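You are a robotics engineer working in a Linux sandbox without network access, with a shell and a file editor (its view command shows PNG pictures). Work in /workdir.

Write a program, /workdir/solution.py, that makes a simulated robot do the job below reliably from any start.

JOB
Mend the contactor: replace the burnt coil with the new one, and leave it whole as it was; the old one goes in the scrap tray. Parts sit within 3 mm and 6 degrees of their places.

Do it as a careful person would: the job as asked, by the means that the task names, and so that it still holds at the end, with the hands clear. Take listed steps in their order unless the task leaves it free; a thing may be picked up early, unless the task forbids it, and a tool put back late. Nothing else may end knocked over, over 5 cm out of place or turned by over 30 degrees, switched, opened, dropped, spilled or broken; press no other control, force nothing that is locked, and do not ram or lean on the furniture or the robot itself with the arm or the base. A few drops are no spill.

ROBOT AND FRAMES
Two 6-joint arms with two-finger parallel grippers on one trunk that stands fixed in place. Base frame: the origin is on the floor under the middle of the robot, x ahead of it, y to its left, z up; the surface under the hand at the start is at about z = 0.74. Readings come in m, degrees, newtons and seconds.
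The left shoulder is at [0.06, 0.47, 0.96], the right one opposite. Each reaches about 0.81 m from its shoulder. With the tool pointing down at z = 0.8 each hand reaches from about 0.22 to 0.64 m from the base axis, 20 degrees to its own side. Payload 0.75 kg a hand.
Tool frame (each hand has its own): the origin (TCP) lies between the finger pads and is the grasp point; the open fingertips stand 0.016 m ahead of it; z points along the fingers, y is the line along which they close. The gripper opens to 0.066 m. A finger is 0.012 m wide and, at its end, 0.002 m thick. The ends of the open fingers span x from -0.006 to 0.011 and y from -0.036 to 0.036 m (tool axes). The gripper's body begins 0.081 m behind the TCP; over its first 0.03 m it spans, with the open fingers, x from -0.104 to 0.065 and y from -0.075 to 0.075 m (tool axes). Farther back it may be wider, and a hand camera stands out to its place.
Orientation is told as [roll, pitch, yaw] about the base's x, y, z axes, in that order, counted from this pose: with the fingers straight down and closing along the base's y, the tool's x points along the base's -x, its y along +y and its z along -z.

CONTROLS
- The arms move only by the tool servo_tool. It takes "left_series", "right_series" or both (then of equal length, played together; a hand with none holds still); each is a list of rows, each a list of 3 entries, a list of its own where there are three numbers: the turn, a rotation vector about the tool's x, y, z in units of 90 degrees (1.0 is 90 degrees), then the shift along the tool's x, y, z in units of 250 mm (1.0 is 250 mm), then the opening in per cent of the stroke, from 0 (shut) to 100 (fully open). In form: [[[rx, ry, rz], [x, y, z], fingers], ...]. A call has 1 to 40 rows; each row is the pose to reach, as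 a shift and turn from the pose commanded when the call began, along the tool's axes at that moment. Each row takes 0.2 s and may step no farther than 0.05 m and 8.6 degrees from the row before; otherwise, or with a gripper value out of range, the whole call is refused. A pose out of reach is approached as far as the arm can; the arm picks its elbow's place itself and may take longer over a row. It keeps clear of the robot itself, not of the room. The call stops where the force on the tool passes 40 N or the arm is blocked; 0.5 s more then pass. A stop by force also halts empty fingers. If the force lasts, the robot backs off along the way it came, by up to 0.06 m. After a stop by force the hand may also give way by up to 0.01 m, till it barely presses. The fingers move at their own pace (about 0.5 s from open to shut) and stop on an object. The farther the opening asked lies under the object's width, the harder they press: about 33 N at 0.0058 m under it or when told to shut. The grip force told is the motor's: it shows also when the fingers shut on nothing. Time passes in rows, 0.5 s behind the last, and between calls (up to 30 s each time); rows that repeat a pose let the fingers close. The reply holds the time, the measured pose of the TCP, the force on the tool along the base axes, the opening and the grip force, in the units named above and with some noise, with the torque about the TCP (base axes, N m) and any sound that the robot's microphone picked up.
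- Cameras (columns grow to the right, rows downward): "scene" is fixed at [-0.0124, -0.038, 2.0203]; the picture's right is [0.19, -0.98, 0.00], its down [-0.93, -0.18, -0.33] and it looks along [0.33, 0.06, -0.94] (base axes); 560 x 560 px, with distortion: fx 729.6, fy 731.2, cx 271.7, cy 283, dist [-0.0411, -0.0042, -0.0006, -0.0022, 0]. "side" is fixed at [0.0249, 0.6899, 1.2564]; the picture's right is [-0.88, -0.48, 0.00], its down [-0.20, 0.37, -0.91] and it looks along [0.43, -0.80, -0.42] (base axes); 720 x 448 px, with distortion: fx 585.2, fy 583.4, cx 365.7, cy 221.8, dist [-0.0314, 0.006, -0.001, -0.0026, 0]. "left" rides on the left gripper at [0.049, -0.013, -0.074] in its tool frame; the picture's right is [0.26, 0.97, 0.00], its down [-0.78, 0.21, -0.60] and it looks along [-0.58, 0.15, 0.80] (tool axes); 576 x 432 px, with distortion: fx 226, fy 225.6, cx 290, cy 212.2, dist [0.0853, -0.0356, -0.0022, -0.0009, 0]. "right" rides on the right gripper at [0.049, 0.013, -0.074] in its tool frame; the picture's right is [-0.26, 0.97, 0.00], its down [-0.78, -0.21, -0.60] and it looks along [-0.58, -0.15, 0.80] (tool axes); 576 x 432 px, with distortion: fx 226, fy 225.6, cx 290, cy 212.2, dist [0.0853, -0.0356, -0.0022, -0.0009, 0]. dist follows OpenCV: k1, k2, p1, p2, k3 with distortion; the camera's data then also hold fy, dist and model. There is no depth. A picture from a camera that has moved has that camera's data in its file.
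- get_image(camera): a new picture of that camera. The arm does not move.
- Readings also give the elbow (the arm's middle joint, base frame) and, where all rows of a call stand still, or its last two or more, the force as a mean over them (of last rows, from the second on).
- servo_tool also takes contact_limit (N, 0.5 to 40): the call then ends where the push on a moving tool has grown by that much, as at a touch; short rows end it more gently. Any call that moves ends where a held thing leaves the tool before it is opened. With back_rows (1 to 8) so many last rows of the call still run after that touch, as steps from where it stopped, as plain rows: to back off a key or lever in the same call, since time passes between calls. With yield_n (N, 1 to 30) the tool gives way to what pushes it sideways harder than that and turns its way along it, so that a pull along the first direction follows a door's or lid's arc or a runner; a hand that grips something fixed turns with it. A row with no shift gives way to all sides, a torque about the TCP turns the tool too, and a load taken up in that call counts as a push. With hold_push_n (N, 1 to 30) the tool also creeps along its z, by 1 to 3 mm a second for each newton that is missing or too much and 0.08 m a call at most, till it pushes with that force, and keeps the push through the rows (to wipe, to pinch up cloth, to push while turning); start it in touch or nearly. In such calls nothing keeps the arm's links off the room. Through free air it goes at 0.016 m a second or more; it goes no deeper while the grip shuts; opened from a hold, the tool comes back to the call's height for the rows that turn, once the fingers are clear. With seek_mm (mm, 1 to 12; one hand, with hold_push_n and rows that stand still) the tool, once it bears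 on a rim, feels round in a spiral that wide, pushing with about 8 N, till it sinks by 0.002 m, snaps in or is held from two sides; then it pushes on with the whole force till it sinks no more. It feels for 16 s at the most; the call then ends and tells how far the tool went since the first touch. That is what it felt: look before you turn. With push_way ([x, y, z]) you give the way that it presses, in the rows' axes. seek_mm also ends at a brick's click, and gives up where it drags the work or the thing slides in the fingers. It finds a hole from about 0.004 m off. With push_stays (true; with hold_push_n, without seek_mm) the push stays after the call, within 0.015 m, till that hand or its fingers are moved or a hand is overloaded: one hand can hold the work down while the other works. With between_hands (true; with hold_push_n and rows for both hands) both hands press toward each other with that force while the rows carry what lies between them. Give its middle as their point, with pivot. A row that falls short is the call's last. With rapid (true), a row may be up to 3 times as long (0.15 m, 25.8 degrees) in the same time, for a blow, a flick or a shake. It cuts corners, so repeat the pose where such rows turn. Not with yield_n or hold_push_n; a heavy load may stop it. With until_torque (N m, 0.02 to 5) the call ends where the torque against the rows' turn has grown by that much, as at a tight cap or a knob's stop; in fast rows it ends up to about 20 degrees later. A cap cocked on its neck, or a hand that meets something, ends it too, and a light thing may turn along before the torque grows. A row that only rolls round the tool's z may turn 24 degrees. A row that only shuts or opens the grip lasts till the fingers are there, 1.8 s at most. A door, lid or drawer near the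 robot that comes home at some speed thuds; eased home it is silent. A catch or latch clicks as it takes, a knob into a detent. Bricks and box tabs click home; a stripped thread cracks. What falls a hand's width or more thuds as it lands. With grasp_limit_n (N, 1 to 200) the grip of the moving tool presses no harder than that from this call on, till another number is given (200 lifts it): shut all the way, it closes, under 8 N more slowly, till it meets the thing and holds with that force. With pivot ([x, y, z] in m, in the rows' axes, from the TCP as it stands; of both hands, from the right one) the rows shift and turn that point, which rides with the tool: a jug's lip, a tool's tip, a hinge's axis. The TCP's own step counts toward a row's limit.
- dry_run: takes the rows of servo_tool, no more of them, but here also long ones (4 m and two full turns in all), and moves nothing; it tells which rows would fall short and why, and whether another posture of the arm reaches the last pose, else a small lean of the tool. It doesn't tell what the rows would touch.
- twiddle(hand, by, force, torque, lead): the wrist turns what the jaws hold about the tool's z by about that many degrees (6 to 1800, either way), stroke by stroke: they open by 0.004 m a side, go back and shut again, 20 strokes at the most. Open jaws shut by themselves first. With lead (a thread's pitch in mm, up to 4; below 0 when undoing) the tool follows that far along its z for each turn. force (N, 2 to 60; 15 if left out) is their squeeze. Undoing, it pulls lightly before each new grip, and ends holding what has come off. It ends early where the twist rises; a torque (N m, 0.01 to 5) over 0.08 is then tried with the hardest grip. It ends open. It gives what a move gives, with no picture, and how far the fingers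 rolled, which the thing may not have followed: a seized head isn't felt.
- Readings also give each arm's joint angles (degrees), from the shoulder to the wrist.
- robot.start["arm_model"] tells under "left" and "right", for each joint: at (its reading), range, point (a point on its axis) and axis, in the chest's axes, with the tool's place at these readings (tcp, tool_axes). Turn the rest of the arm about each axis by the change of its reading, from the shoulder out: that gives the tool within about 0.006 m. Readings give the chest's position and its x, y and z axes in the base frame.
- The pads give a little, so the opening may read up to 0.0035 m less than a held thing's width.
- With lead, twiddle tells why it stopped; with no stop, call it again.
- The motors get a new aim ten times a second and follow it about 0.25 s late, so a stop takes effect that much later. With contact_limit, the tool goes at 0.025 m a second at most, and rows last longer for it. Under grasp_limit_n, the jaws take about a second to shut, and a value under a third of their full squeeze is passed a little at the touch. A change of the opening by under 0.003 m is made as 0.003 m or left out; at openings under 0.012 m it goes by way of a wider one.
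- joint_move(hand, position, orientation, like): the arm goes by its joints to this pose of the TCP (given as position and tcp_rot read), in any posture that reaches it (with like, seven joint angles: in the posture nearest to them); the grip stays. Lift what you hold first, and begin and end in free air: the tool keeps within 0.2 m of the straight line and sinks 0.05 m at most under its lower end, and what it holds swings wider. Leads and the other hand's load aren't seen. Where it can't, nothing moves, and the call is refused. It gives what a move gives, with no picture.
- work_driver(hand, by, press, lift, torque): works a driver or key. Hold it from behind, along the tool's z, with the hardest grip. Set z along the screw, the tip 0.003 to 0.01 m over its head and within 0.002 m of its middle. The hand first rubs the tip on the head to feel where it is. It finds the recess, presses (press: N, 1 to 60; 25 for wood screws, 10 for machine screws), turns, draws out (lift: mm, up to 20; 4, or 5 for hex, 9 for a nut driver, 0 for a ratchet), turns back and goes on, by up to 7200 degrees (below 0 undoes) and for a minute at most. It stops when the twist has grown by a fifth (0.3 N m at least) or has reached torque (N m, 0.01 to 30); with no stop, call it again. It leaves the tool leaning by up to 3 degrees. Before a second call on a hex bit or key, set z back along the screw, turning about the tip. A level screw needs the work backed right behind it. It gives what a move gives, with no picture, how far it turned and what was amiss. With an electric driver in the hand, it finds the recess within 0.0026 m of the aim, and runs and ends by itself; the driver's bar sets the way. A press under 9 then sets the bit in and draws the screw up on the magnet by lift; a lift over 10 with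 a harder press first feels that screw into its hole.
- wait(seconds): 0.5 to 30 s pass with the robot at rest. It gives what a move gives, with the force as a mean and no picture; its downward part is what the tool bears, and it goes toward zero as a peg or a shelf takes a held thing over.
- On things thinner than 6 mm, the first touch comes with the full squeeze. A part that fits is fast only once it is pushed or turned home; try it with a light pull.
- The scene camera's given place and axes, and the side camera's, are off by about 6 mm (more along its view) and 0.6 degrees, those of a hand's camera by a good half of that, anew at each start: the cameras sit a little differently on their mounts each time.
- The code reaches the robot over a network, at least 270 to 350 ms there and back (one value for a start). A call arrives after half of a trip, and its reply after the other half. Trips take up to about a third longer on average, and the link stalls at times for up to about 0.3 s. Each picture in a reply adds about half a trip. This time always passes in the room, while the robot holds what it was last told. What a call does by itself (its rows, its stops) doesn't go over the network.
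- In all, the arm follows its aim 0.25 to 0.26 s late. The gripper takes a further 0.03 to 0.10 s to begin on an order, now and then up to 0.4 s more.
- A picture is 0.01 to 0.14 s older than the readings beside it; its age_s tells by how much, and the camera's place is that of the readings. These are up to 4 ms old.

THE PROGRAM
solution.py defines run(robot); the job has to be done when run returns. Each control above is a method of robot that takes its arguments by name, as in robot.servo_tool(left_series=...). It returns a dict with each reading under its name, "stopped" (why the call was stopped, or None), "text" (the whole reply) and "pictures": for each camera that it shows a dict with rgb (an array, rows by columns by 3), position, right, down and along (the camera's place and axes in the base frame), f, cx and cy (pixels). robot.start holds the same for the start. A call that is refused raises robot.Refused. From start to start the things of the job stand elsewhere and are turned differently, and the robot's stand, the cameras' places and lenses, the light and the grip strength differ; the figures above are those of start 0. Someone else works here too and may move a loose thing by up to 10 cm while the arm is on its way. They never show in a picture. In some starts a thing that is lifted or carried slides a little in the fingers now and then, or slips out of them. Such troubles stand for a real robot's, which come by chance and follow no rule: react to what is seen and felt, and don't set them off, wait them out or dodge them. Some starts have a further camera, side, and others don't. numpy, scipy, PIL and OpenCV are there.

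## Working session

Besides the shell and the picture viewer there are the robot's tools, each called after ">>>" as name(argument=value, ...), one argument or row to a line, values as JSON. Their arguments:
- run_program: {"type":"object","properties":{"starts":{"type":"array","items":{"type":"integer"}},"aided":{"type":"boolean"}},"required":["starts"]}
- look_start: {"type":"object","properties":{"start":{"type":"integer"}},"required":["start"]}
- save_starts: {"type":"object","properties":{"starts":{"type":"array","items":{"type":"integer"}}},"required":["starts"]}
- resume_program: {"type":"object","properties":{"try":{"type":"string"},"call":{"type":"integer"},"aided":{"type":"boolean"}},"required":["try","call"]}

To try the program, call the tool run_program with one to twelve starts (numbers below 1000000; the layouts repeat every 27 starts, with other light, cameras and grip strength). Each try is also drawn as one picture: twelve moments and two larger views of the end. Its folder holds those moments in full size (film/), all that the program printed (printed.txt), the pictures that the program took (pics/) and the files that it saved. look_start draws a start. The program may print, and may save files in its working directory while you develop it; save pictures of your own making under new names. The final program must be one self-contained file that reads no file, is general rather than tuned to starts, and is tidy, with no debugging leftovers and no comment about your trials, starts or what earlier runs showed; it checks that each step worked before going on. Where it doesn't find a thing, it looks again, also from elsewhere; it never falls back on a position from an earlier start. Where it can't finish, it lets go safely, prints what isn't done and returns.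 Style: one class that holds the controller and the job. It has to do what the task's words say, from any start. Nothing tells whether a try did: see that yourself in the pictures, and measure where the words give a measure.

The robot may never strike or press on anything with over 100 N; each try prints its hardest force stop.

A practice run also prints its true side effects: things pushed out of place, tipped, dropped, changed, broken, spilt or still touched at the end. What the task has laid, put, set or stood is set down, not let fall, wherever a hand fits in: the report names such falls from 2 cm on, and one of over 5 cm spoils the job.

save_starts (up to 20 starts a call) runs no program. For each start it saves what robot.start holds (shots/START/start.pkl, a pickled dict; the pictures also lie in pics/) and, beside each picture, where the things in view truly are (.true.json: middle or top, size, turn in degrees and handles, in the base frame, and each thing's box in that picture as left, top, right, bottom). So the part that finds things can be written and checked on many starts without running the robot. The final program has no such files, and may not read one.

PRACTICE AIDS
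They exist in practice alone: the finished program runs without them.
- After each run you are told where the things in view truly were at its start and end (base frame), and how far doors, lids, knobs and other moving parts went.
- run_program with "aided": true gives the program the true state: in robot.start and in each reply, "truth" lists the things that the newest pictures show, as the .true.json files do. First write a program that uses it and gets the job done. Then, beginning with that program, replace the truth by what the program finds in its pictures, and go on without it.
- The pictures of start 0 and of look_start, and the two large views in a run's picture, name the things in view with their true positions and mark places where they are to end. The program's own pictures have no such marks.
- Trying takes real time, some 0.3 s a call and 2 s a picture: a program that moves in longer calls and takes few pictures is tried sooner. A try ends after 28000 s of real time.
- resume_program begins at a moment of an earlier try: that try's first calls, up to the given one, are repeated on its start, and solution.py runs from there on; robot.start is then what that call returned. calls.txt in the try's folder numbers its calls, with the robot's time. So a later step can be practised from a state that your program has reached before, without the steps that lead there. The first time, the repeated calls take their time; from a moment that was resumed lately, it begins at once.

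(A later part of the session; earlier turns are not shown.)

>>> run_program(
  starts=[1,2,3,5],
)

```text
start 1: the program ran to its end; ended at 492 s after 334 calls; force stops 0; side effects: none; picture: runs/012_start1/film.png
truly, at the start (base frame, m): new coil middle [0.4, -0.048, 0.755], turned 18.0 degrees; arc cover middle [0.5, 0.195, 0.809], turned -90.0 degrees; burnt coil middle [0.5, 0.195, 0.767], turned -90.0 degrees; scrap tray top [0.505, -0.02, 0.744], turned -90.0 degrees; scrap tray middle [0.505, -0.02, 0.755], turned -90.0 degrees; brown plug middle [0.385, -0.221, 0.746], turned -90.0 degrees; green plug middle [0.345, -0.233, 0.746], turned -90.0 degrees; blue plug middle [0.425, -0.221, 0.746], turned -90.0 degrees; grey plug middle [0.305, -0.245, 0.746], turned -90.0 degrees; black plug middle [0.465, -0.233, 0.746], turned -90.0 degrees
truly, at the end (base frame, m): new coil middle [0.5, 0.195, 0.767], turned -90.0 degrees; arc cover middle [0.5, 0.195, 0.809], turned -90.0 degrees; burnt coil middle [0.504, -0.019, 0.759], turned -45.0 degrees; scrap tray top [0.505, -0.019, 0.744], turned -90.0 degrees; grey plug middle [0.305, -0.245, 0.746], turned -90.0 degrees; green plug middle [0.345, -0.233, 0.746], turned -90.0 degrees; brown plug middle [0.385, -0.221, 0.746], turned -90.0 degrees; blue plug middle [0.425, -0.221, 0.746], turned -90.0 degrees; black plug middle [0.465, -0.233, 0.746], turned -90.0 degrees
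s=[ 0.01 -0.62 -0.02  0.1   0.44  0.2 ] F=[-7.7, 5.2, 11.7]
     mv t=462 nudge n=1 z=83.0 e=[ 0.48 -0.01  9.45] want=[ 0.    1.09  0.    0.   -0.78  0.  ] miss=[ 0.03 -1.06 -0.01  0.01  0.66  0.  ] F=[-11.5, 7.4, 16.5]
  t=462 descend touch=True e=[0.75 0.11 9.59] F=[-11.5, 7.4, 16.5]
     mv t=467 glide n=4 z=118.5 e=[ 0.7 -0.4 -2.9] want=[ 0.   -3.14 -2.12  0.03  5.26 -0.08] miss=[ 0.01  0.47 -0.27 -0.03 -0.06  0.08] F=[0.4, -0.6, -7.7]
   fit p53 ['base', 'new coil', 'armature', 'carrier'] s=0.84 n=332 u=0.3 d=[-0.26  0.33 -0.3 ] r=[ 0.15  0.08 -0.08]
   fit p53 ['cover'] s=0.91 n=727 u=1.0 d=[-0.67  0.04 -0.2 ] r=[ 0.    0.59 -0.2 ]
  t=468 SEATED? cover [-0.15  0.31  1.55] [ 0.12  0.33 -0.45]
  t=471 grip 0.0 F=[6.4, -3.5, -5.6] skew=[1.97 0.02 1.28] off=[-7.73 26.68  2.07]
     mv t=473 glide n=3 z=114.1 e=[-0.49  0.2   1.56] want=[-2.15  2.49 -2.74  0.12  0.38 -2.12] miss=[ 0.03 -0.43  0.47 -0.13 -0.33  0.02] F=[-17.7, 12.4, -0.2]
     mv t=474 glide n=3 z=106.2 e=[ 3.51 -2.5   3.66] want=[-0.03  1.2   0.14  0.12 -1.05 -0.  ] miss=[ 0.02  0.02 -0.77 -0.13 -0.06  0.  ] F=[-8.5, 5.6, 3.8]
     mv t=476 glide n=2 z=104.8 e=[ 2.8  -1.9   5.26] want=[-0.02  0.23  0.94  0.12 -0.35  0.  ] miss=[-0.   -0.68  0.21 -0.03 -0.89 -0.  ] F=[12.4, -6.6, 11.4]
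     mv t=477 glide n=3 z=104.8 e=[ 2.6  -1.9   8.26] want=[ 0.    0.93 -0.04  0.03  0.48  0.01] miss=[-0.01 -0.91  0.02 -0.03 -0.4  -0.11] F=[-5.1, 4.3, 9.3]
     mv t=478 glide n=3 z=104.8 e=[ 2.41 -1.8  11.26] want=[ 0.01  1.16  0.13  0.03 -0.    0.12] miss=[-0.01 -1.04 -0.36 -0.03  0.35 -0.12] F=[-10.9, 7.1, 9.8]
     mv t=480 glide n=4 z=104.4 e=[ 2.91 -2.   13.86] want=[ 0.01  1.3   0.51  0.03 -0.75  0.12] miss=[-0.   -1.28 -0.46 -0.02  0.51  0.08] F=[0.7, -1.1, 17.7]
     mv t=482 glide n=5 z=104.1 e=[ 3.31 -2.5  16.56] want=[ 0.    1.53  0.6   0.02 -0.91 -0.07] miss=[-0.07 -1.57 -0.47  0.09  0.55 -0.03] F=[3.9, -2.0, 20.8]
  t=484 call 330 HEARD snap STOP None F=[6.1, -3.1, 27.4] w=0.0
     mv t=484 glide n=5 z=103.3 e=[ 3.11 -2.2  18.76] want=[ 0.07  1.83  0.61 -0.09 -0.94  0.03] miss=[-0.05 -1.9  -0.31  0.1   0.62 -0.03] F=[6.1, -3.1, 27.4]
     mv t=486 glide n=3 z=120.2 e=[-1.1 -1.2  0.5] want=[ 2.16 -2.71  1.72 -0.12  2.52  2.1 ] miss=[-0.21 -0.13  0.14  0.1  -0.05 -0.2 ] F=[18.7, -11.8, -3.1]
     mv t=492 travel n=15 z=238.2 e=[-1.35  0.16 -1.83] want=[ 26.26 -49.3   45.35  -1.35   4.67 -64.3 ] miss=[ 0.05 -0.11  0.47 -0.06 -0.3   0.4 ] F=[14.7, -1.5, 1.5]
END t 492.1 calls 334 pics 54 cpu 52

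start 2: the program ran to its end; ended at 415 s after 278 calls; force stops 0; side effects: none; picture: runs/012_start2/film.png
truly, at the start (base frame, m): new coil middle [0.34, 0.041, 0.755], turned -177.0 degrees; arc cover middle [0.45, 0.095, 0.809], turned -90.0 degrees; burnt coil middle [0.45, 0.095, 0.767], turned -90.0 degrees; scrap tray top [0.412, -0.08, 0.744], turned -176.0 degrees; scrap tray middle [0.412, -0.08, 0.755], turned -176.0 degrees; brown plug middle [0.335, -0.321, 0.746], turned -90.0 degrees; blue plug middle [0.375, -0.321, 0.746], turned -90.0 degrees; green plug middle [0.295, -0.333, 0.746], turned -90.0 degrees; black plug middle [0.415, -0.333, 0.746], turned -90.0 degrees; grey plug middle [0.255, -0.345, 0.746], turned -90.0 degrees; leaflet middle [0.636, 0.079, 0.873], turned -82.0 degrees
truly, at the end (base frame, m): new coil middle [0.451, 0.095, 0.767], turned -90.0 degrees; arc cover middle [0.45, 0.095, 0.809], turned -90.0 degrees; burnt coil middle [0.412, -0.079, 0.759], turned -130.0 degrees; scrap tray top [0.412, -0.079, 0.744], turned -176.0 degrees; green plug middle [0.295, -0.333, 0.746], turned -90.0 degrees; grey plug middle [0.255, -0.345, 0.746], turned -90.0 degrees; brown plug middle [0.335, -0.321, 0.746], turned -90.0 degrees; blue plug middle [0.375, -0.321, 0.746], turned -90.0 degrees; black plug middle [0.415, -0.333, 0.746], turned -90.0 degrees
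1 z=88.9 e=[0.32 0.18 2.08] want=[ 0.  1. -0. -0.  0.  0.] miss=[ 0.03 -0.28  0.1   0.01 -0.01 -0.2 ] F=[-8.1, 5.6, 4.0]
  t=388 p45 entered [-0.16  0.77  5.89] [ 0.49 -0.85  0.13]
     mv t=389 nudge n=1 z=86.2 e=[-0.31  0.12  0.71] want=[ 0.    0.38  0.   -0.2  -0.42  0.25] miss=[-0.04 -0.03 -0.09  0.09  0.25 -0.15] F=[-15.0, 11.6, 5.6]
     mv t=390 nudge n=1 z=86.0 e=[ 0.05 -0.    3.96] want=[ 0.    0.46  0.    0.   -0.42  0.  ] miss=[ 0.01 -0.43 -0.01  0.    0.3   0.3 ] F=[-6.9, 5.9, 10.7]
     mv t=391 nudge n=1 z=85.4 e=[ 0.18 -0.03  6.85] want=[ 0.    0.82  0.    0.   -0.58  0.  ] miss=[ 0.02 -0.75 -0.01  0.01  0.48  0.  ] F=[-6.7, 6.9, 15.4]
  t=391 descend touch=True e=[-0.16 -0.39 10.57] F=[-6.7, 6.9, 15.4]
     mv t=395 glide n=4 z=123.1 e=[ 1.1 -0.2  0.8] want=[ 0.   -2.95 -2.3   0.25  5.21 -0.67] miss=[ 0.05 -0.08 -0.    0.03 -0.23 -0.03] F=[2.1, -0.8, -9.3]
   mount left 0.93 [ 44.18 -14.83 -70.29]
   fit p46 ['base', 'new coil', 'armature', 'carrier'] s=0.82 n=259 u=0.5 d=[-0.77  0.32 -0.05] r=[ 0.04  0.25 -0.13]
   fit p46 ['cover'] s=0.97 n=766 u=1.1 d=[-0.24  0.48 -0.81] r=[-0.76  0.88 -0.32]
  t=397 SEATED? cover [-0.26  0.17  1.59] [-0.55  0.21 -0.48]
  t=400 grip 0.0 F=[1.4, -0.2, -7.7] skew=[ 2.09 -3.34 -3.24] off=[ 3.49 13.52 -1.16]
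     mv t=401 glide n=3 z=110.4 e=[ 1.09  1.28 -2.27] want=[-1.95  3.5  -3.74  0.11  0.13 -2.08] miss=[ 0.21  0.32 -0.14 -0.09  0.07  0.28] F=[-15.7, 14.8, 0.7]
     mv t=403 glide n=2 z=104.9 e=[1.29 0.08 2.23] want=[-0.21  0.39  0.82  0.03 -1.45 -0.11] miss=[ 0.11  0.02 -0.49 -0.03  0.46  0.01] F=[4.3, -2.1, 11.0]
     mv t=404 glide n=2 z=104.7 e=[1.49 0.08 5.03] want=[-0.11  0.2   0.68  0.01 -0.87  0.04] miss=[ 0.12 -0.4  -0.25 -0.01  0.31 -0.14] F=[10.4, -7.2, 16.2]
     mv t=405 glide n=3 z=104.6 e=[ 1.59 -0.02  7.93] want=[-0.12  0.63  0.43 -0.01 -0.71  0.19] miss=[ 0.11 -0.73 -0.22  0.01  0.42 -0.19] F=[-0.5, 3.3, 17.5]
  t=407 call 274 HEARD snap STOP None F=[1.5, 0.5, 20.7] w=0.0
     mv t=407 glide n=3 z=103.8 e=[ 1.39  0.68 10.13] want=[-0.11  0.96  0.39 -0.03 -0.82  0.24] miss=[ 0.15 -1.   -0.15  0.04  0.67 -0.14] F=[1.5, 0.5, 20.7]
     mv t=409 glide n=3 z=124.2 e=[-1.2 -0.9  0.4] want=[ 1.85 -3.83  3.07 -0.02  1.38  1.9 ] miss=[-0.12 -0.09  0.09 -0.11  0.   -0.3 ] F=[16.5, -15.0, -2.8]
     mv t=415 travel n=18 z=235.4 e=[-2.32 -1.11 -4.56] want=[ 38.25 -51.76  50.21   4.38   6.28 -53.07] miss=[ 0.14  0.04  0.9  -0.54 -0.62  0.17] F=[13.7, -2.3, -0.9]
END t 415.3 calls 278 pics 47 cpu 51

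start 3: the program ran to its end; ended at 1060 s after 859 calls; force stops 0; side effects: none; picture: runs/012_start3/film.png
truly, at the start (base frame, m): new coil middle [0.299, -0.109, 0.755], turned -146.0 degrees; arc cover middle [0.35, -0.005, 0.809], turned -90.0 degrees; burnt coil middle [0.35, -0.005, 0.767], turned -90.0 degrees; scrap tray top [0.355, -0.22, 0.744], turned -90.0 degrees; scrap tray middle [0.355, -0.22, 0.755], turned -90.0 degrees; blue plug middle [0.275, -0.421, 0.746], turned -90.0 degrees; black plug middle [0.315, -0.433, 0.746], turned -90.0 degrees; brown plug middle [0.235, -0.421, 0.746], turned -90.0 degrees; green plug middle [0.195, -0.433, 0.746], turned -90.0 degrees; leaflet middle [0.572, -0.047, 0.873], turned -79.0 degrees; wiring chart middle [0.649, -0.52, 0.873], turned -90.0 degrees
truly, at the end (base frame, m): new coil middle [0.351, -0.004, 0.767], turned -90.0 degrees; iron armature middle [0.35, -0.004, 0.794], turned -90.0 degrees; contact carrier middle [0.246, 0.077, 0.75], turned -88.0 degrees; arc cover middle [0.329, 0.171, 0.757], turned -89.0 degrees; burnt coil middle [0.356, -0.218, 0.759], turned -135.0 degrees; scrap tray top [0.356, -0.219, 0.744], turned -90.0 degrees; black plug middle [0.315, -0.433, 0.746], turned -90.0 degrees; blue plug middle [0.275, -0.421, 0.746], turned -90.0 degrees; brown plug middle [0.235, -0.421, 0.746], turned -90.0 degrees; green plug middle [0.195, -0.433, 0.746], turned -90.0 degrees; scrap tray middle [0.356, -0.219, 0.755], turned -90.0 degrees; wiring chart middle [0.649, -0.52, 0.873], turned -90.0 degrees
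s met something beside the carrier.
     mv t=1038 glide n=4 z=93.4 e=[-0.7  0.2  8.2] want=[ 0.   -4.08 -0.75  0.93  4.8  -1.06] miss=[ 0.1  -1.02 -0.39 -0.43  1.68  0.56] F=[-1.0, 1.0, -9.4]
t=1038 call 845 p141 PLAN carrier->seat left final=True from [256.66  86.67 764.03] lean 15 span 0.384 roll 34 to [361.65   3.94 817.03] lean 15 span 0.515 roll 38
     mv t=1039 travel n=3 z=86.4 e=[-2.94  1.46  3.44] want=[ 0.7   0.47  1.94 -1.78 -2.26  2.26] miss=[-0.24 -0.46 -0.33  0.3   1.76 -0.06] F=[1.8, -6.0, 2.1]
   fit p141 ['carrier'] s=0.83 n=384 u=0.1 d=[-0.22  0.05 -0.07] r=[-0.01 -0.05  0.13]
     mv t=1042 glide n=5 z=54.4 e=[-2.18  2.05  7.71] want=[-0.31  6.4  -0.51 -1.26 -6.92  0.62] miss=[-0.07 -1.26  0.06  0.24  1.83  0.08] F=[-3.7, 9.9, 4.9]
     mv t=1043 nudge n=1 z=54.7 e=[-2.07  0.98  8.04] want=[ 0.    1.24  0.    0.   -1.95 -0.34] miss=[-0.02 -1.25  0.   -0.28  1.67 -0.16] F=[-3.4, 9.2, 5.0]
     mv t=1044 nudge n=1 z=54.6 e=[-0.99  1.17  7.89] want=[ 0.    1.23  0.    0.41 -1.67  0.  ] miss=[-0.01 -1.2  -0.06  0.28  1.64  0.  ] F=[-3.1, 6.1, 3.4]
     mv t=1045 nudge n=1 z=54.8 e=[-1.28  0.5   8.11] want=[ 0.    1.22  0.   -0.23 -1.54  0.  ] miss=[ 0.   -1.22 -0.03 -0.17  1.48 -0.4 ] F=[-0.6, 4.5, 5.1]
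     mv t=1046 nudge n=1 z=54.7 e=[-0.13 -0.01  8.01] want=[ 0.    1.23  0.    0.2  -1.42  0.37] miss=[-0.01 -1.18  0.    0.29  1.06  0.03] F=[0.9, -0.7, 3.5]
     mv t=1047 nudge n=1 z=54.8 e=[-0.67 -0.08  8.14] want=[ 0.    1.19  0.   -0.27 -1.07  0.  ] miss=[ 0.01 -1.21  0.03 -0.12  1.09  0.3 ] F=[1.0, 0.6, 2.5]
   fit p142 ['carrier'] s=0.75 n=440 u=0.3 d=[0.46 0.1  0.14] r=[ 0.03 -0.27 -0.04]
     mv t=1049 nudge n=1 z=54.1 e=[-1.83  0.59  5.23] want=[ 0.    0.86  0.    0.4  -0.87 -0.56] miss=[-0.03 -0.81 -0.01 -0.4   1.16  0.26] F=[0.1, 1.3, 0.6]
     mv t=1050 nudge n=1 z=53.5 e=[-0.08 -0.55 10.5 ] want=[ 0.    1.68  0.    0.26 -1.96  0.  ] miss=[ 0.04 -1.54  0.04 -0.05  1.19 -0.3 ] F=[0.2, -0.6, 6.5]
  t=1050 descend touch=True e=[-0.14 -0.63 27.96] F=[0.2, -0.6, 6.5]
Moving the carrier: the fingers met something beside the carrier.
     mv t=1053 glide n=4 z=91.1 e=[-1.7  0.5  7.9] want=[ 0.   -4.1  -0.71  1.17  4.77 -1.34] miss=[-0.06 -1.03 -0.35 -0.09  1.82 -0.16] F=[-1.8, 1.7, -10.2]
Not done: carrier to seat, cover to seat
     mv t=1060 travel n=27 z=248.2 e=[ 0.18 -2.31  8.19] want=[ 60.9  -39.07  13.99   7.29  36.83 -32.29] miss=[ 0.22  0.12 -1.75 -0.99  2.41  1.09] F=[12.2, -0.7, 0.6]
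END t 1059.8 calls 859 pics 143 cpu 98

start 5: the program ran to its end; ended at 620 s after 464 calls; force stops 0; side effects: none; picture: runs/012_start5/film.png
truly, at the start (base frame, m): new coil middle [0.353, 0.118, 0.755], turned -172.0 degrees; arc cover middle [0.45, 0.045, 0.809], turned -90.0 degrees; burnt coil middle [0.45, 0.045, 0.767], turned -90.0 degrees; scrap tray top [0.455, -0.17, 0.744], turned -90.0 degrees; scrap tray middle [0.455, -0.17, 0.755], turned -90.0 degrees; brown plug middle [0.335, -0.371, 0.746], turned -90.0 degrees; green plug middle [0.295, -0.383, 0.746], turned -90.0 degrees; blue plug middle [0.375, -0.371, 0.746], turned -90.0 degrees; grey plug middle [0.255, -0.395, 0.746], turned -90.0 degrees
truly, at the end (base frame, m): new coil middle [0.449, 0.045, 0.767], turned -90.0 degrees; arc cover middle [0.45, 0.045, 0.809], turned -90.0 degrees; burnt coil middle [0.454, -0.169, 0.759], turned -135.0 degrees; scrap tray top [0.456, -0.169, 0.744], turned -90.0 degrees; green plug middle [0.295, -0.383, 0.746], turned -90.0 degrees; grey plug middle [0.255, -0.395, 0.746], turned -90.0 degrees; brown plug middle [0.335, -0.371, 0.746], turned -90.0 degrees; blue plug middle [0.375, -0.371, 0.746], turned -90.0 degrees; black plug middle [0.415, -0.383, 0.746], turned -90.0 degrees; scrap tray middle [0.456, -0.169, 0.755], turned -90.0 degrees; wiring chart middle [0.749, -0.47, 0.873], turned -90.0 degrees
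2 -1.14  0.02  0.36  0.75 -0.15] F=[-5.8, 11.7, 17.6]
  t=588 descend touch=True e=[ 0.36  0.42 10.22] F=[-5.8, 11.7, 17.6]
     mv t=592 glide n=4 z=125.2 e=[ 0.4 -0.8  3.1] want=[ 0.   -3.19 -1.89  0.64  4.99 -1.13] miss=[-0.05 -0.35  0.07  0.04 -0.18 -0.07] F=[-1.7, 1.2, -9.9]
   fit p81 ['base', 'new coil', 'armature', 'carrier'] s=0.82 n=233 u=0.6 d=[ 0.35 -0.16 -0.67] r=[-0.01  0.14  0.16]
   fit p81 ['cover'] s=0.96 n=700 u=0.8 d=[-0.2   0.3  -0.05] r=[-0.16  0.85 -0.03]
  t=593 SEATED? cover [-0.15  0.49  2.42] [-0.51  0.33 -0.1 ]
  t=596 grip 0.0 F=[8.5, -8.6, -5.1] skew=[-2.29  2.64  1.32] off=[ 7.33 22.49  7.7 ]
     mv t=598 glide n=3 z=112.3 e=[-0.84  0.81 -1.05] want=[-1.74  4.23 -4.88  0.61  0.54 -2.2 ] miss=[ 0.04 -0.24  0.69 -0.2  -0.54  0.1 ] F=[-14.3, 15.1, 0.4]
     mv t=599 glide n=3 z=107.5 e=[ 2.26 -2.39  4.15] want=[-0.04  1.01 -0.13  0.06 -0.78  0.17] miss=[-0.04  0.   -0.77  0.14  0.18  0.13] F=[-9.7, 10.1, 2.4]
     mv t=600 glide n=2 z=107.0 e=[ 2.76 -2.69  6.65] want=[ 0.04  0.24  0.92 -0.19 -0.57 -0.05] miss=[ 0.05 -0.48 -0.25 -0.22 -0.44  0.25] F=[12.6, -10.0, 13.3]
     mv t=602 glide n=3 z=107.0 e=[ 2.66 -2.59  9.65] want=[-0.05  0.72  0.39  0.17  0.05 -0.17] miss=[ 0.07 -0.82 -0.19 -0.27 -0.25  0.07] F=[1.0, 0.5, 12.5]
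     mv t=604 glide n=4 z=106.7 e=[ 2.86 -2.59 12.35] want=[-0.07  1.07  0.33  0.22 -0.13  0.01] miss=[ 0.05 -1.09 -0.21 -0.13 -0.08 -0.21] F=[9.1, -8.2, 17.6]
     mv t=605 glide n=4 z=106.7 e=[ 2.76 -2.59 15.35] want=[-0.05  1.34  0.34  0.08 -0.3   0.3 ] miss=[ 0.06 -1.47 -0.07 -0.18 -0.02 -0.1 ] F=[-4.7, 8.0, 16.1]
     mv t=607 glide n=5 z=106.5 e=[ 2.86 -2.79 18.15] want=[-0.06  1.73  0.19  0.13 -0.36  0.18] miss=[-0.04 -1.74 -0.15  0.17  0.2  -0.28] F=[3.8, -1.0, 19.3]
     mv t=609 glide n=6 z=106.4 e=[ 2.96 -2.79 21.05] want=[ 0.04  2.    0.27 -0.22 -0.57  0.36] miss=[ 0.07 -2.09 -0.   -0.18  0.24 -0.06] F=[-12.3, 14.6, 20.5]
  t=611 call 460 HEARD snap STOP None F=[-2.5, 5.5, 24.7] w=0.0
     mv t=611 glide n=7 z=106.0 e=[ 2.86 -2.79 23.65] want=[-0.07  2.36  0.11  0.14 -0.61  0.14] miss=[ 0.06 -2.34 -0.06 -0.14  0.55 -0.04] F=[-2.5, 5.5, 24.7]
     mv t=614 glide n=4 z=129.1 e=[0.1 0.6 2.7] want=[ 1.65 -4.32  3.64  0.02  2.74  1.2 ] miss=[ 0.06 -0.29 -0.02 -0.01  0.28  0.1 ] F=[16.2, -15.6, -4.4]
     mv t=620 travel n=19 z=242.1 e=[-2.07  1.79  2.1 ] want=[ 36.27 -55.89  54.14  12.93  11.18 -59.  ] miss=[ 0.18 -0.42 -0.04  0.21  0.68  0.1 ] F=[12.3, -2.7, 0.4]
END t 620.1 calls 464 pics 82 cpu 73
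```

```bash
cd /workdir && cat > dev/log.sh <<'E'
#!/bin/bash
for r in /workdir/runs/$1; do echo == $r; grep -v "mv t" $r/printed.txt | grep -v "   fit" | grep -v "   mount" | cut -c1-${2:-170}; done
E
chmod +x dev/log.sh; dev/log.sh 012_start3; dev/log.sh 012_start5
```

```text
== /workdir/runs/012_start3
t=8 call 3 p1 PLAN cover->aside left final=True from [361.38  24.35 822.16] lean 10 span 0.513 roll 39 to [339.7  202.66 770.16] lean 10 span 0.363 roll 62
  t=32 descend touch=False e=[ 0.47  0.11 -0.62] F=[-1.3, 1.8, 4.6]
  t=34 grip 55.0 F=[-1.0, 2.9, 7.9] skew=[0.28 1.69 0.67] off=[12.15 10.96  3.74]
  t=38 call 14 HEARD pop STOP None F=[2.7, -1.8, 5.4] w=55.0
  t=45 descend touch=True e=[ 0.22 -0.11 24.85] F=[-5.1, 6.5, 20.0]
t=50 call 25 p5 PLAN carrier->aside left final=True from [361.65   3.94 817.03] lean 15 span 0.515 roll 39 to [259.97  82.24 764.03] lean 15 span 0.391 roll 40
  t=64 descend touch=False e=[-1.12  1.29 -0.37] F=[-7.2, 9.6, 4.3]
  t=69 grip 31.4 F=[-4.0, 5.9, 4.0] skew=[-0.19  1.47  0.42] off=[13.43 10.42  4.46]
  t=73 p7 grip moved [-1.54  0.63  0.38] [-0.02 -0.42  0.16]
  t=77 descend touch=True e=[ 0.61  0.1  31.89] F=[-1.2, 0.4, 4.4]
t=83 call 48 p9 PLAN armature->aside left final=True from [361.65   3.94 810.13] lean 15 span 0.514 roll 38 to [419.97 222.24 764.03] lean 15 span 0.409 roll 76
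  t=96 descend touch=False e=[-0.56 -0.13 -0.71] F=[-5.1, 8.3, 4.2]
  t=97 grip 19.5 F=[-2.1, 3.7, 5.5] skew=[-0.1   1.7   0.75] off=[13.08 11.2   3.72]
  t=107 descend touch=True e=[ 2.1  -2.06 25.4 ] F=[-5.7, 4.3, 13.8]
t=113 call 69 p13 PLAN burnt coil->tray right final=True from [361.71  -0.55 782.03] lean 15 span 0.516 roll -44 to [ 365.9  -215.47  774.03] lean 15 span 0.347 roll -11
  t=137 descend touch=False e=[-0.26 -1.71 -1.48] F=[-3.8, -6.5, 5.5]
  t=141 grip 47.3 F=[-0.8, -0.7, 7.4] skew=[-1.62  0.13  3.7 ] off=[12.05  1.64  1.45]
  t=152 descend touch=True e=[ 2.41  0.64 22.89] F=[-5.1, -3.9, 24.3]
t=158 call 94 p17 PLAN new coil->seat right final=True from [ 310.28 -104.21  770.16] lean 10 span 0.411 roll 35 to [361.69   1.03 782.16] lean 10 span 0.531 roll -34
  t=171 descend touch=False e=[-0.61 -0.18  0.25] F=[-6.2, -7.9, 6.6]
  t=176 grip 47.3 F=[-6.4, -7.7, 4.1] skew=[-1.66 -0.06  3.7 ] off=[12.05  1.64  1.31]
  t=189 p20 entered [ 0.51  1.08 33.39] [ 1.05 -0.18 -0.1 ]
  t=191 descend touch=True e=[ 0.61  0.21 40.18] F=[-8.7, -13.0, 11.1]
  t=226 p26 entered [-0.97 -0.01 32.34] [-1.05  0.28 -0.38]
  t=235 descend touch=True e=[0.77 0.65 8.44] F=[-1.7, -6.8, 15.5]
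  t=241 SEATED? new coil [0.64 0.38 0.81] [ 0.11 -0.15  0.03]
t=241 call 163 p28 PLAN armature->seat left final=True from [419.6  219.95 763.77] lean 20 span 0.401 roll 88 to [361.63   5.5  809.87] lean 20 span 0.499 roll 41
  t=262 descend touch=False e=[ 1.53 -0.35  1.83] F=[0.3, -1.1, 5.3]
  t=267 grip 19.5 F=[-2.2, 2.9, 4.5] skew=[-2.1   2.91  0.68] off=[13.08 11.2   1.7 ]
  t=321 p37 entered [-0.2  -0.49 12.04] [ 0.88  0.11 -0.13]
  t=324 descend touch=True e=[ 0.46 -0.65 17.3 ] F=[-3.6, 13.3, 17.9]
  t=326 p38 grip moved [-0.6   0.06 -0.13] [-0.18 -3.84 -0.  ]
  t=355 p42 entered [ 0.24  0.19 12.12] [ 0.64 -0.25 -0.6 ]
  t=358 descend touch=True e=[ 0.46  0.24 16.84] F=[-9.2, 16.5, 15.7]
  t=360 p43 grip moved [-0.71  0.1   0.36] [-0.25 -2.18 -0.2 ]
  t=413 p50 entered [ 0.71 -0.4  10.18] [-1.78 -1.34  0.38]
  t=417 descend touch=True e=[-0.03  0.6  10.62] F=[1.4, 0.7, 11.4]
  t=423 SEATED? armature [ 1.03 -0.46  3.34] [-2.28 -2.13 -0.33]
t=423 call 317 p52 PLAN armature->seat right final=True from [361.83  -0.05 813.53] lean 13 span 0.520 roll -35 to [361.71  -0.55 810.13] lean 15 span 0.518 roll -39
  t=443 descend touch=False e=[0.55 0.65 0.54] F=[0.4, 2.0, 4.5]
  t=445 grip 19.5 F=[-1.6, -2.3, 5.2] skew=[-2.32  0.26  3.52] off=[13.23  1.55 -0.13]
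  t=447 p54 grip moved [ 0.45 -0.04  1.77] [0.12 0.77 0.15]
  t=466 p57 entered [-1.13  0.51 12.4 ] [1.3  0.12 0.67]
  t=469 descend touch=True e=[-0.25  0.9  17.55] F=[-9.9, -13.5, 14.0]
  t=472 p58 grip moved [-1.11 -0.18 -1.28] [ 0.12 -3.28 -0.19]
  t=476 p59 grip moved [ 1.48 -0.15 -2.65] [-0.04  1.94 -0.38]
  t=489 p61 grip moved [-1.04  0.38  1.81] [ 0.13 -3.8   0.71]
  t=495 p62 grip moved [-2.08 -0.48  2.03] [ 0.18 -2.23  0.2 ]
  t=522 p65 entered [-0.    0.3  10.93] [ 1.19 -0.53  0.21]
  t=526 descend touch=True e=[-0.05 -0.67 15.5 ] F=[-6.5, -10.3, 16.6]
  t=528 p66 grip moved [ 0.02  0.14 -0.85] [ 0.12 -4.01  0.06]
  t=547 p69 entered [ 0.27 -0.25 11.09] [-0.54  0.05 -0.27]
  t=549 descend touch=True e=[ 0.59 -0.09 18.39] F=[-8.9, -16.0, 13.3]
  t=583 p75 entered [-0.87 -1.38  9.5 ] [ 0.04  0.12 -0.35]
  t=587 descend touch=True e=[ 0.    0.08 11.  ] F=[-13.9, -22.8, 8.9]
  t=593 SEATED? armature [-0.34  0.83  4.99] [ 0.52 -0.44  0.36]
t=593 call 461 p77 PLAN armature->seat right final=True from [361.16   1.63 815.25] lean 11 span 0.531 roll -35 to [361.69   1.03 810.26] lean 10 span 0.533 roll -35
  t=604 descend touch=False e=[-0.1  -0.6   1.93] F=[3.0, 3.6, 5.6]
  t=608 grip 19.5 F=[-4.7, -9.4, 3.1] skew=[-1.43  0.71  3.34] off=[13.75  1.17  2.77]
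  t=609 p79 grip moved [ 0.25 -0.03  2.6 ] [-0.11  0.76  0.18]
  t=614 p80 grip moved [-0.11 -0.86 -0.53] [-0.11  1.59 -0.52]
  t=626 p82 grip moved [ 0.31  0.12 -1.72] [-0.15 -2.19 -0.26]
  t=633 p83 grip moved [-0.27  0.08  1.28] [ 0.02 -1.92  0.09]
  t=645 p85 grip moved [-0.07 -0.11 -0.85] [-0.12  1.51 -0.04]
  t=659 p86 entered [-1.58 -1.22  7.7 ] [-1.27  1.13 -0.13]
  t=662 descend touch=True e=[ 0.43  0.63 10.  ] F=[-5.2, -6.9, 12.3]
  t=668 SEATED? armature [-0.45  0.4   4.97] [ 0.14  0.09 -0.19]
t=668 call 528 p88 PLAN armature->seat right final=True from [361.27   1.37 815.23] lean 10 span 0.533 roll -35 to [361.69   1.03 810.26] lean 10 span 0.533 roll -35
  t=680 descend touch=False e=[-0.21  0.18  2.13] F=[0.8, 0.4, 5.9]
  t=684 grip 19.5 F=[-3.1, -5.6, 4.9] skew=[-1.96  0.55  3.42] off=[13.17  1.43  3.87]
  t=686 p90 grip moved [ 0.03 -0.23  0.79] [-0.    1.8   0.19]
  t=698 p92 grip moved [-0.68  0.24  0.7 ] [ 0.07 -1.82  0.3 ]
  t=733 p97 entered [-0.1  -1.14 12.01] [ 0.67 -0.88  0.26]
  t=736 descend touch=True e=[ 0.56 -1.52 16.09] F=[-12.8, -21.8, 15.7]
  t=738 p98 grip moved [-0.54  0.17 -0.33] [-0.04 -3.17 -0.25]
  t=743 p99 grip moved [ 1.19  0.18 -2.11] [-0.08  1.57 -0.1 ]
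  t=749 p100 grip moved [-1.57  0.01  2.51] [ 0.02 -2.03  0.38]
  t=755 p101 grip moved [-1.02 -0.37  1.74] [-0.02 -4.12 -0.02]
  t=762 p102 grip moved [ 0.3  -0.09 -1.24] [ 0.    1.96 -0.03]
  t=768 p103 grip moved [-0.57 -0.21  1.8 ] [ 0.03 -2.74  0.28]
  t=770 p103 entered [-0.98 -1.17  8.32] [ 0.68  1.21 -0.3 ]
  t=775 descend touch=True e=[ 1.18 -0.08  9.02] F=[3.7, 7.5, 16.8]
  t=780 SEATED? armature [-0.33  1.06  3.27] [2.52 0.17 0.37]
t=780 call 629 p105 PLAN armature->seat right final=True from [361.44   1.02 813.48] lean 13 span 0.526 roll -37 to [361.69   1.03 810.26] lean 10 span 0.533 roll -35
  t=791 descend touch=False e=[ 0.49  0.04 -0.22] F=[-4.4, -5.5, 4.0]
  t=793 grip 19.5 F=[-2.7, -4.8, 4.3] skew=[-0.45  1.07  3.37] off=[13.56  1.23  2.26]
  t=794 p107 grip moved [ 0.47 -0.6   1.08] [0.1  2.71 0.22]
  t=807 p109 grip moved [ 0.59  0.   -1.54] [-0.21 -0.4  -0.35]
  t=814 p110 grip moved [-0.18  0.07  1.1 ] [-0.11 -1.74 -0.01]
  t=820 p111 grip moved [ 0.09 -0.16 -0.97] [-0.12  1.55 -0.24]
  t=829 p112 entered [ 0.06  0.67 12.95] [ 0.89 -0.88  0.51]
  t=832 descend touch=True e=[ 0.07  1.89 17.67] F=[-3.7, -7.1, 12.4]
  t=834 p113 grip moved [-4.75  0.04  0.99] [0.01 0.33 0.27]
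  t=839 p114 grip moved [ 1.28 -0.78 -1.55] [-0.05  0.9  -0.19]
  t=851 p116 grip moved [ 0.71 -0.06 -1.67] [0.09 1.75 0.04]
  t=879 p120 entered [ 0.49 -0.45 13.17] [ 0.29  0.25 -0.12]
  t=881 descend touch=True e=[ 1.18  0.34 19.26] F=[-5.5, -9.2, 13.7]
  t=884 p121 grip moved [3.35 0.64 0.91] [-0.01 -3.04 -0.02]
  t=894 p123 grip moved [-0.83 -0.15  1.87] [-0.05 -1.23 -0.11]
  t=909 p125 entered [-0.57 -0.68  8.08] [ 1.14 -0.05 -0.08]
  t=913 descend touch=True e=[ 0.43 -0.12  8.07] F=[-6.9, -12.5, 14.9]
  t=919 SEATED? armature [0.43 0.43 2.57] [ 2.31  0.52 -0.07]
t=919 call 755 p127 PLAN carrier->seat left final=True from [257.88  85.19 764.03] lean 15 span 0.386 roll 36 to [361.65   3.94 817.03] lean 15 span 0.515 roll 39
  t=941 descend touch=True e=[ 0.62 -1.15 10.65] F=[-1.1, 1.5, 6.8]
Moving the carrier: the fingers met something beside the carrier.
t=944 call 767 p129 PLAN carrier->seat left final=True from [256.67  86.85 764.03] lean 15 span 0.384 roll 34 to [361.65   3.94 817.03] lean 15 span 0.515 roll 38
  t=957 descend touch=True e=[-0.74 -0.69 26.51] F=[-1.2, 3.6, 5.4]
Moving the carrier: the fingers met something beside the carrier.
t=960 call 780 p131 PLAN carrier->seat left final=True from [256.62  86.48 764.03] lean 15 span 0.384 roll 34 to [361.65   3.94 817.03] lean 15 span 0.515 roll 38
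  t=972 descend touch=True e=[-0.54 -0.45 27.4 ] F=[-0.4, 0.4, 5.3]
Moving the carrier: the fingers met something beside the carrier.
t=976 call 793 p133 PLAN carrier->seat left final=True from [256.53  86.75 764.03] lean 15 span 0.384 roll 34 to [361.65   3.94 817.03] lean 15 span 0.515 roll 38
  t=988 descend touch=True e=[-0.78 -0.9  28.24] F=[-1.1, 0.6, 6.5]
Moving the carrier: the fingers met something beside the carrier.
t=991 call 806 p135 PLAN carrier->seat left final=True from [256.76  86.6  764.03] lean 15 span 0.384 roll 34 to [361.65   3.94 817.03] lean 15 span 0.515 roll 38
  t=1004 descend touch=True e=[ 0.07 -0.21 30.  ] F=[-3.0, 3.7, 4.2]
Moving the carrier: the fingers met something beside the carrier.
t=1007 call 819 p137 PLAN carrier->seat left final=True from [256.62  86.7  764.03] lean 15 span 0.384 roll 34 to [361.65   3.94 817.03] lean 15 span 0.515 roll 38
  t=1019 descend touch=True e=[-0.88 -0.73 30.76] F=[-4.9, 8.0, 2.5]
Moving the carrier: the fingers met something beside the carrier.
t=1022 call 832 p139 PLAN carrier->seat left final=True from [256.36  86.62 764.03] lean 15 span 0.384 roll 34 to [361.65   3.94 817.03] lean 15 span 0.515 roll 38
  t=1035 descend touch=True e=[ 0.82  0.42 29.91] F=[0.4, 1.0, 5.1]
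Moving the carrier: the fingers met something beside the carrier.
t=1038 call 845 p141 PLAN carrier->seat left final=True from [256.66  86.67 764.03] lean 15 span 0.384 roll 34 to [361.65   3.94 817.03] lean 15 span 0.515 roll 38
  t=1050 descend touch=True e=[-0.14 -0.63 27.96] F=[0.2, -0.6, 6.5]
Moving the carrier: the fingers met something beside the carrier.
Not done: carrier to seat, cover to seat
END t 1059.8 calls 859 pics 143 cpu 98
== /workdir/runs/012_start5
t=9 call 3 p1 PLAN cover->aside left final=True from [456.24  85.63 822.03] lean 15 span 0.520 roll 56 to [479.84 264.24 770.03] lean 15 span 0.447 roll 84
  t=32 descend touch=False e=[ 0.47 -0.56  1.72] F=[-4.3, 4.1, 4.4]
  t=36 grip 55.2 F=[-6.1, 6.9, 3.9] skew=[-1.65  2.76  1.23] off=[ 7.31 21.37  6.55]
  t=40 call 17 HEARD pop STOP None F=[2.5, -1.1, 3.6] w=55.2
  t=46 descend touch=True e=[ 0.65 -0.93 25.93] F=[-2.1, 1.7, 14.7]
t=51 call 28 p5 PLAN carrier->aside left final=True from [456.37  65.19 816.77] lean 20 span 0.521 roll 55 to [359.97 263.81 763.77] lean 20 span 0.330 roll 93
  t=64 descend touch=False e=[-0.37 -0.14 -0.19] F=[-3.3, 3.7, 4.2]
  t=66 grip 31.5 F=[-10.9, 12.3, 3.7] skew=[-2.07  2.71  1.25] off=[ 8.51 21.75  7.48]
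  t=70 p7 grip moved [1.84 0.18 4.15] [0.03 0.03 0.15]
  t=75 descend touch=True e=[ 1.64 -1.49 25.97] F=[-4.2, 4.9, 19.9]
t=80 call 48 p9 PLAN armature->aside left final=True from [456.37  65.19 809.87] lean 20 span 0.521 roll 56 to [299.97 -36.19 763.77] lean 20 span 0.499 roll 34
  t=93 descend touch=False e=[-0.49 -0.11 -1.15] F=[-15.5, 14.2, 1.6]
  t=94 grip 19.6 F=[-12.8, 13.5, 2.9] skew=[-1.98  2.77  1.33] off=[ 8.38 21.88  6.02]
  t=105 descend touch=True e=[ 1.17 -3.38 23.83] F=[-2.9, 5.9, 10.9]
t=110 call 69 p13 PLAN burnt coil->tray left final=False from [456.37  65.19 781.77] lean 20 span 0.520 roll 57 to [280.    63.81 769.77] lean 20 span 0.403 roll 42
  t=126 descend touch=False e=[-0.24 -0.17  1.54] F=[-3.3, 3.2, 4.3]
  t=129 grip 47.4 F=[4.3, -4.1, 5.8] skew=[-1.65  2.73  1.85] off=[ 9.53 22.83  6.21]
  t=138 descend touch=True e=[ 0.26 -1.95 24.83] F=[-2.8, 5.0, 14.2]
t=143 call 93 p17 PLAN burnt coil->tray right final=True from [281.45  54.51 770.03] lean 15 span 0.523 roll -32 to [ 459.96 -155.4   774.03] lean 15 span 0.458 roll -11
  t=166 descend touch=False e=[0.17 1.35 2.8 ] F=[1.0, 3.0, 4.5]
  t=170 grip 47.4 F=[-1.3, -3.0, 5.5] skew=[-0.17 -0.71 -0.  ] off=[ 6.21 14.65  0.03]
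  t=174 p19 grip moved [ 1.49 -0.44  6.29] [-0.02 -0.68 -0.24]
  t=180 descend touch=True e=[ 0.5   1.35 23.78] F=[-5.6, -3.0, 16.7]
t=186 call 117 p21 PLAN new coil->seat left final=True from [361.89 134.82 769.77] lean 20 span 0.492 roll 135 to [456.37  65.19 781.77] lean 20 span 0.520 roll 58
  t=214 descend touch=False e=[ 0.07  1.1  -0.06] F=[-3.1, 2.8, 5.2]
  t=218 grip 47.6 F=[-6.6, 7.3, 4.3] skew=[-2.64  3.4   1.83] off=[ 9.53 22.83  7.51]
  t=238 p26 entered [-0.83  1.11 29.63] [ 0.61  0.94 -0.23]
  t=247 descend touch=True e=[ 0.44 -0.19  8.87] F=[-6.3, 8.1, 15.5]
  t=252 SEATED? new coil [-1.02 -0.31  0.73] [-0.26  0.83 -0.11]
t=252 call 161 p28 PLAN armature->seat left final=True from [301.93 -40.78 763.77] lean 20 span 0.503 roll 31 to [456.37  65.19 809.87] lean 20 span 0.521 roll 56
  t=264 descend touch=False e=[ 0.22  0.9  -1.4 ] F=[-7.4, 16.8, 4.5]
  t=267 grip 19.6 F=[-5.0, 12.3, 4.0] skew=[-1.9   4.43  1.36] off=[ 8.5  21.4   5.27]
  t=276 p32 grip moved [-0.65  0.85  2.1 ] [-0.03 -2.18  0.24]
  t=282 p33 grip moved [ 1.01 -0.78 -1.76] [ 0.2   1.1  -0.06]
  t=290 p34 entered [ 0.18  1.21 12.35] [-0.44 -1.4   0.56]
  t=292 descend touch=True e=[ 1.39  1.09 18.74] F=[-14.7, 18.0, 14.0]
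  t=301 p37 entered [-1.07  0.8  12.  ] [ 0.42  0.6  -0.06]
  t=303 descend touch=True e=[ 2.57  0.63 19.31] F=[-12.8, 16.6, 11.5]
  t=321 p41 entered [ 2.11 -0.31 11.7 ] [-0.85 -0.65  0.33]
  t=323 descend touch=True e=[ 2.03  0.75 18.37] F=[-14.3, 16.9, 6.9]
  t=348 p46 entered [ 1.05 -0.32 12.29] [-0.48  0.15  0.43]
  t=350 descend touch=True e=[ 1.8   0.88 18.28] F=[-0.7, 4.4, 12.8]
  t=361 p49 grip moved [-1.19  0.17  2.03] [-0.16 -1.81  0.13]
  t=378 p52 entered [ 0.46  0.49 11.12] [ 0.27  0.38 -0.1 ]
  t=381 descend touch=True e=[ 0.71  0.18 15.73] F=[-10.5, 10.0, 14.3]
  t=386 p54 grip moved [-1.6   0.52  1.91] [ 0.03 -0.48  0.27]
  t=394 p55 entered [-1.11  0.5   8.85] [-1.05  0.57 -0.08]
  t=398 descend touch=True e=[ 0.53 -0.25  8.42] F=[-3.5, 5.4, 15.2]
  t=404 SEATED? armature [ 0.88 -1.08  1.63] [-1.44 -0.55 -0.22]
t=404 call 302 p57 PLAN carrier->seat left final=True from [362.41 261.26 763.77] lean 20 span 0.332 roll 95 to [456.37  65.19 816.77] lean 20 span 0.521 roll 55
  t=417 descend touch=False e=[ 0.18 -0.72 -0.15] F=[-3.2, 2.6, 6.9]
  t=423 grip 31.3 F=[-3.6, 2.5, 4.3] skew=[-1.82  2.31  0.93] off=[ 7.27 22.49  5.92]
  t=426 call 317 HEARD None STOP stopped in row 9 (left hand): the held thing left the tool; the commanded pose is now the measured one F=[3.9, -1.8, 1.1] w=0.0
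Moving the carrier: the carrier left the fingers.
t=434 call 321 p60 PLAN carrier->seat left final=True from [389.43 249.69 762.06] lean -20 span 0.419 roll -55 to [456.34  69.89 815.06] lean -20 span 0.518 roll -124
  t=448 descend touch=False e=[-0.3  -0.45 -0.42] F=[-1.4, 1.5, 5.1]
  t=449 grip 31.5 F=[0.8, 0.0, 5.0] skew=[-3.1   2.93  0.91] off=[ 7.27 22.49  6.64]
  t=504 p69 entered [-1.16  0.87 10.35] [-0.96 -1.26 -0.56]
  t=508 descend touch=True e=[ 2.05 -2.14 11.47] F=[-1.5, 2.5, 13.5]
  t=513 SEATED? carrier [ 0.7  -1.99  2.  ] [  1.17  -0.78 179.97]
t=513 call 389 p71 PLAN cover->seat left final=True from [480.89 262.95 770.03] lean 15 span 0.448 roll 78 to [456.24  85.63 822.03] lean 15 span 0.520 roll 52
  t=531 descend touch=False e=[-0.86 -0.47 -0.17] F=[-11.1, 4.6, 4.6]
  t=535 grip 55.2 F=[-8.6, 3.8, 3.2] skew=[-2.45  1.29  0.99] off=[ 8.15 20.35  5.06]
  t=540 p73 grip moved [-0.93  0.94  0.39] [0.1  2.27 0.37]
  t=585 p80 entered [-0.69  0.21  4.85] [ 0.15 -0.51  0.2 ]
  t=588 descend touch=True e=[ 0.36  0.42 10.22] F=[-5.8, 11.7, 17.6]
  t=593 SEATED? cover [-0.15  0.49  2.42] [-0.51  0.33 -0.1 ]
  t=596 grip 0.0 F=[8.5, -8.6, -5.1] skew=[-2.29  2.64  1.32] off=[ 7.33 22.49  7.7 ]
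  t=611 call 460 HEARD snap STOP None F=[-2.5, 5.5, 24.7] w=0.0
END t 620.1 calls 464 pics 82 cpu 73
```

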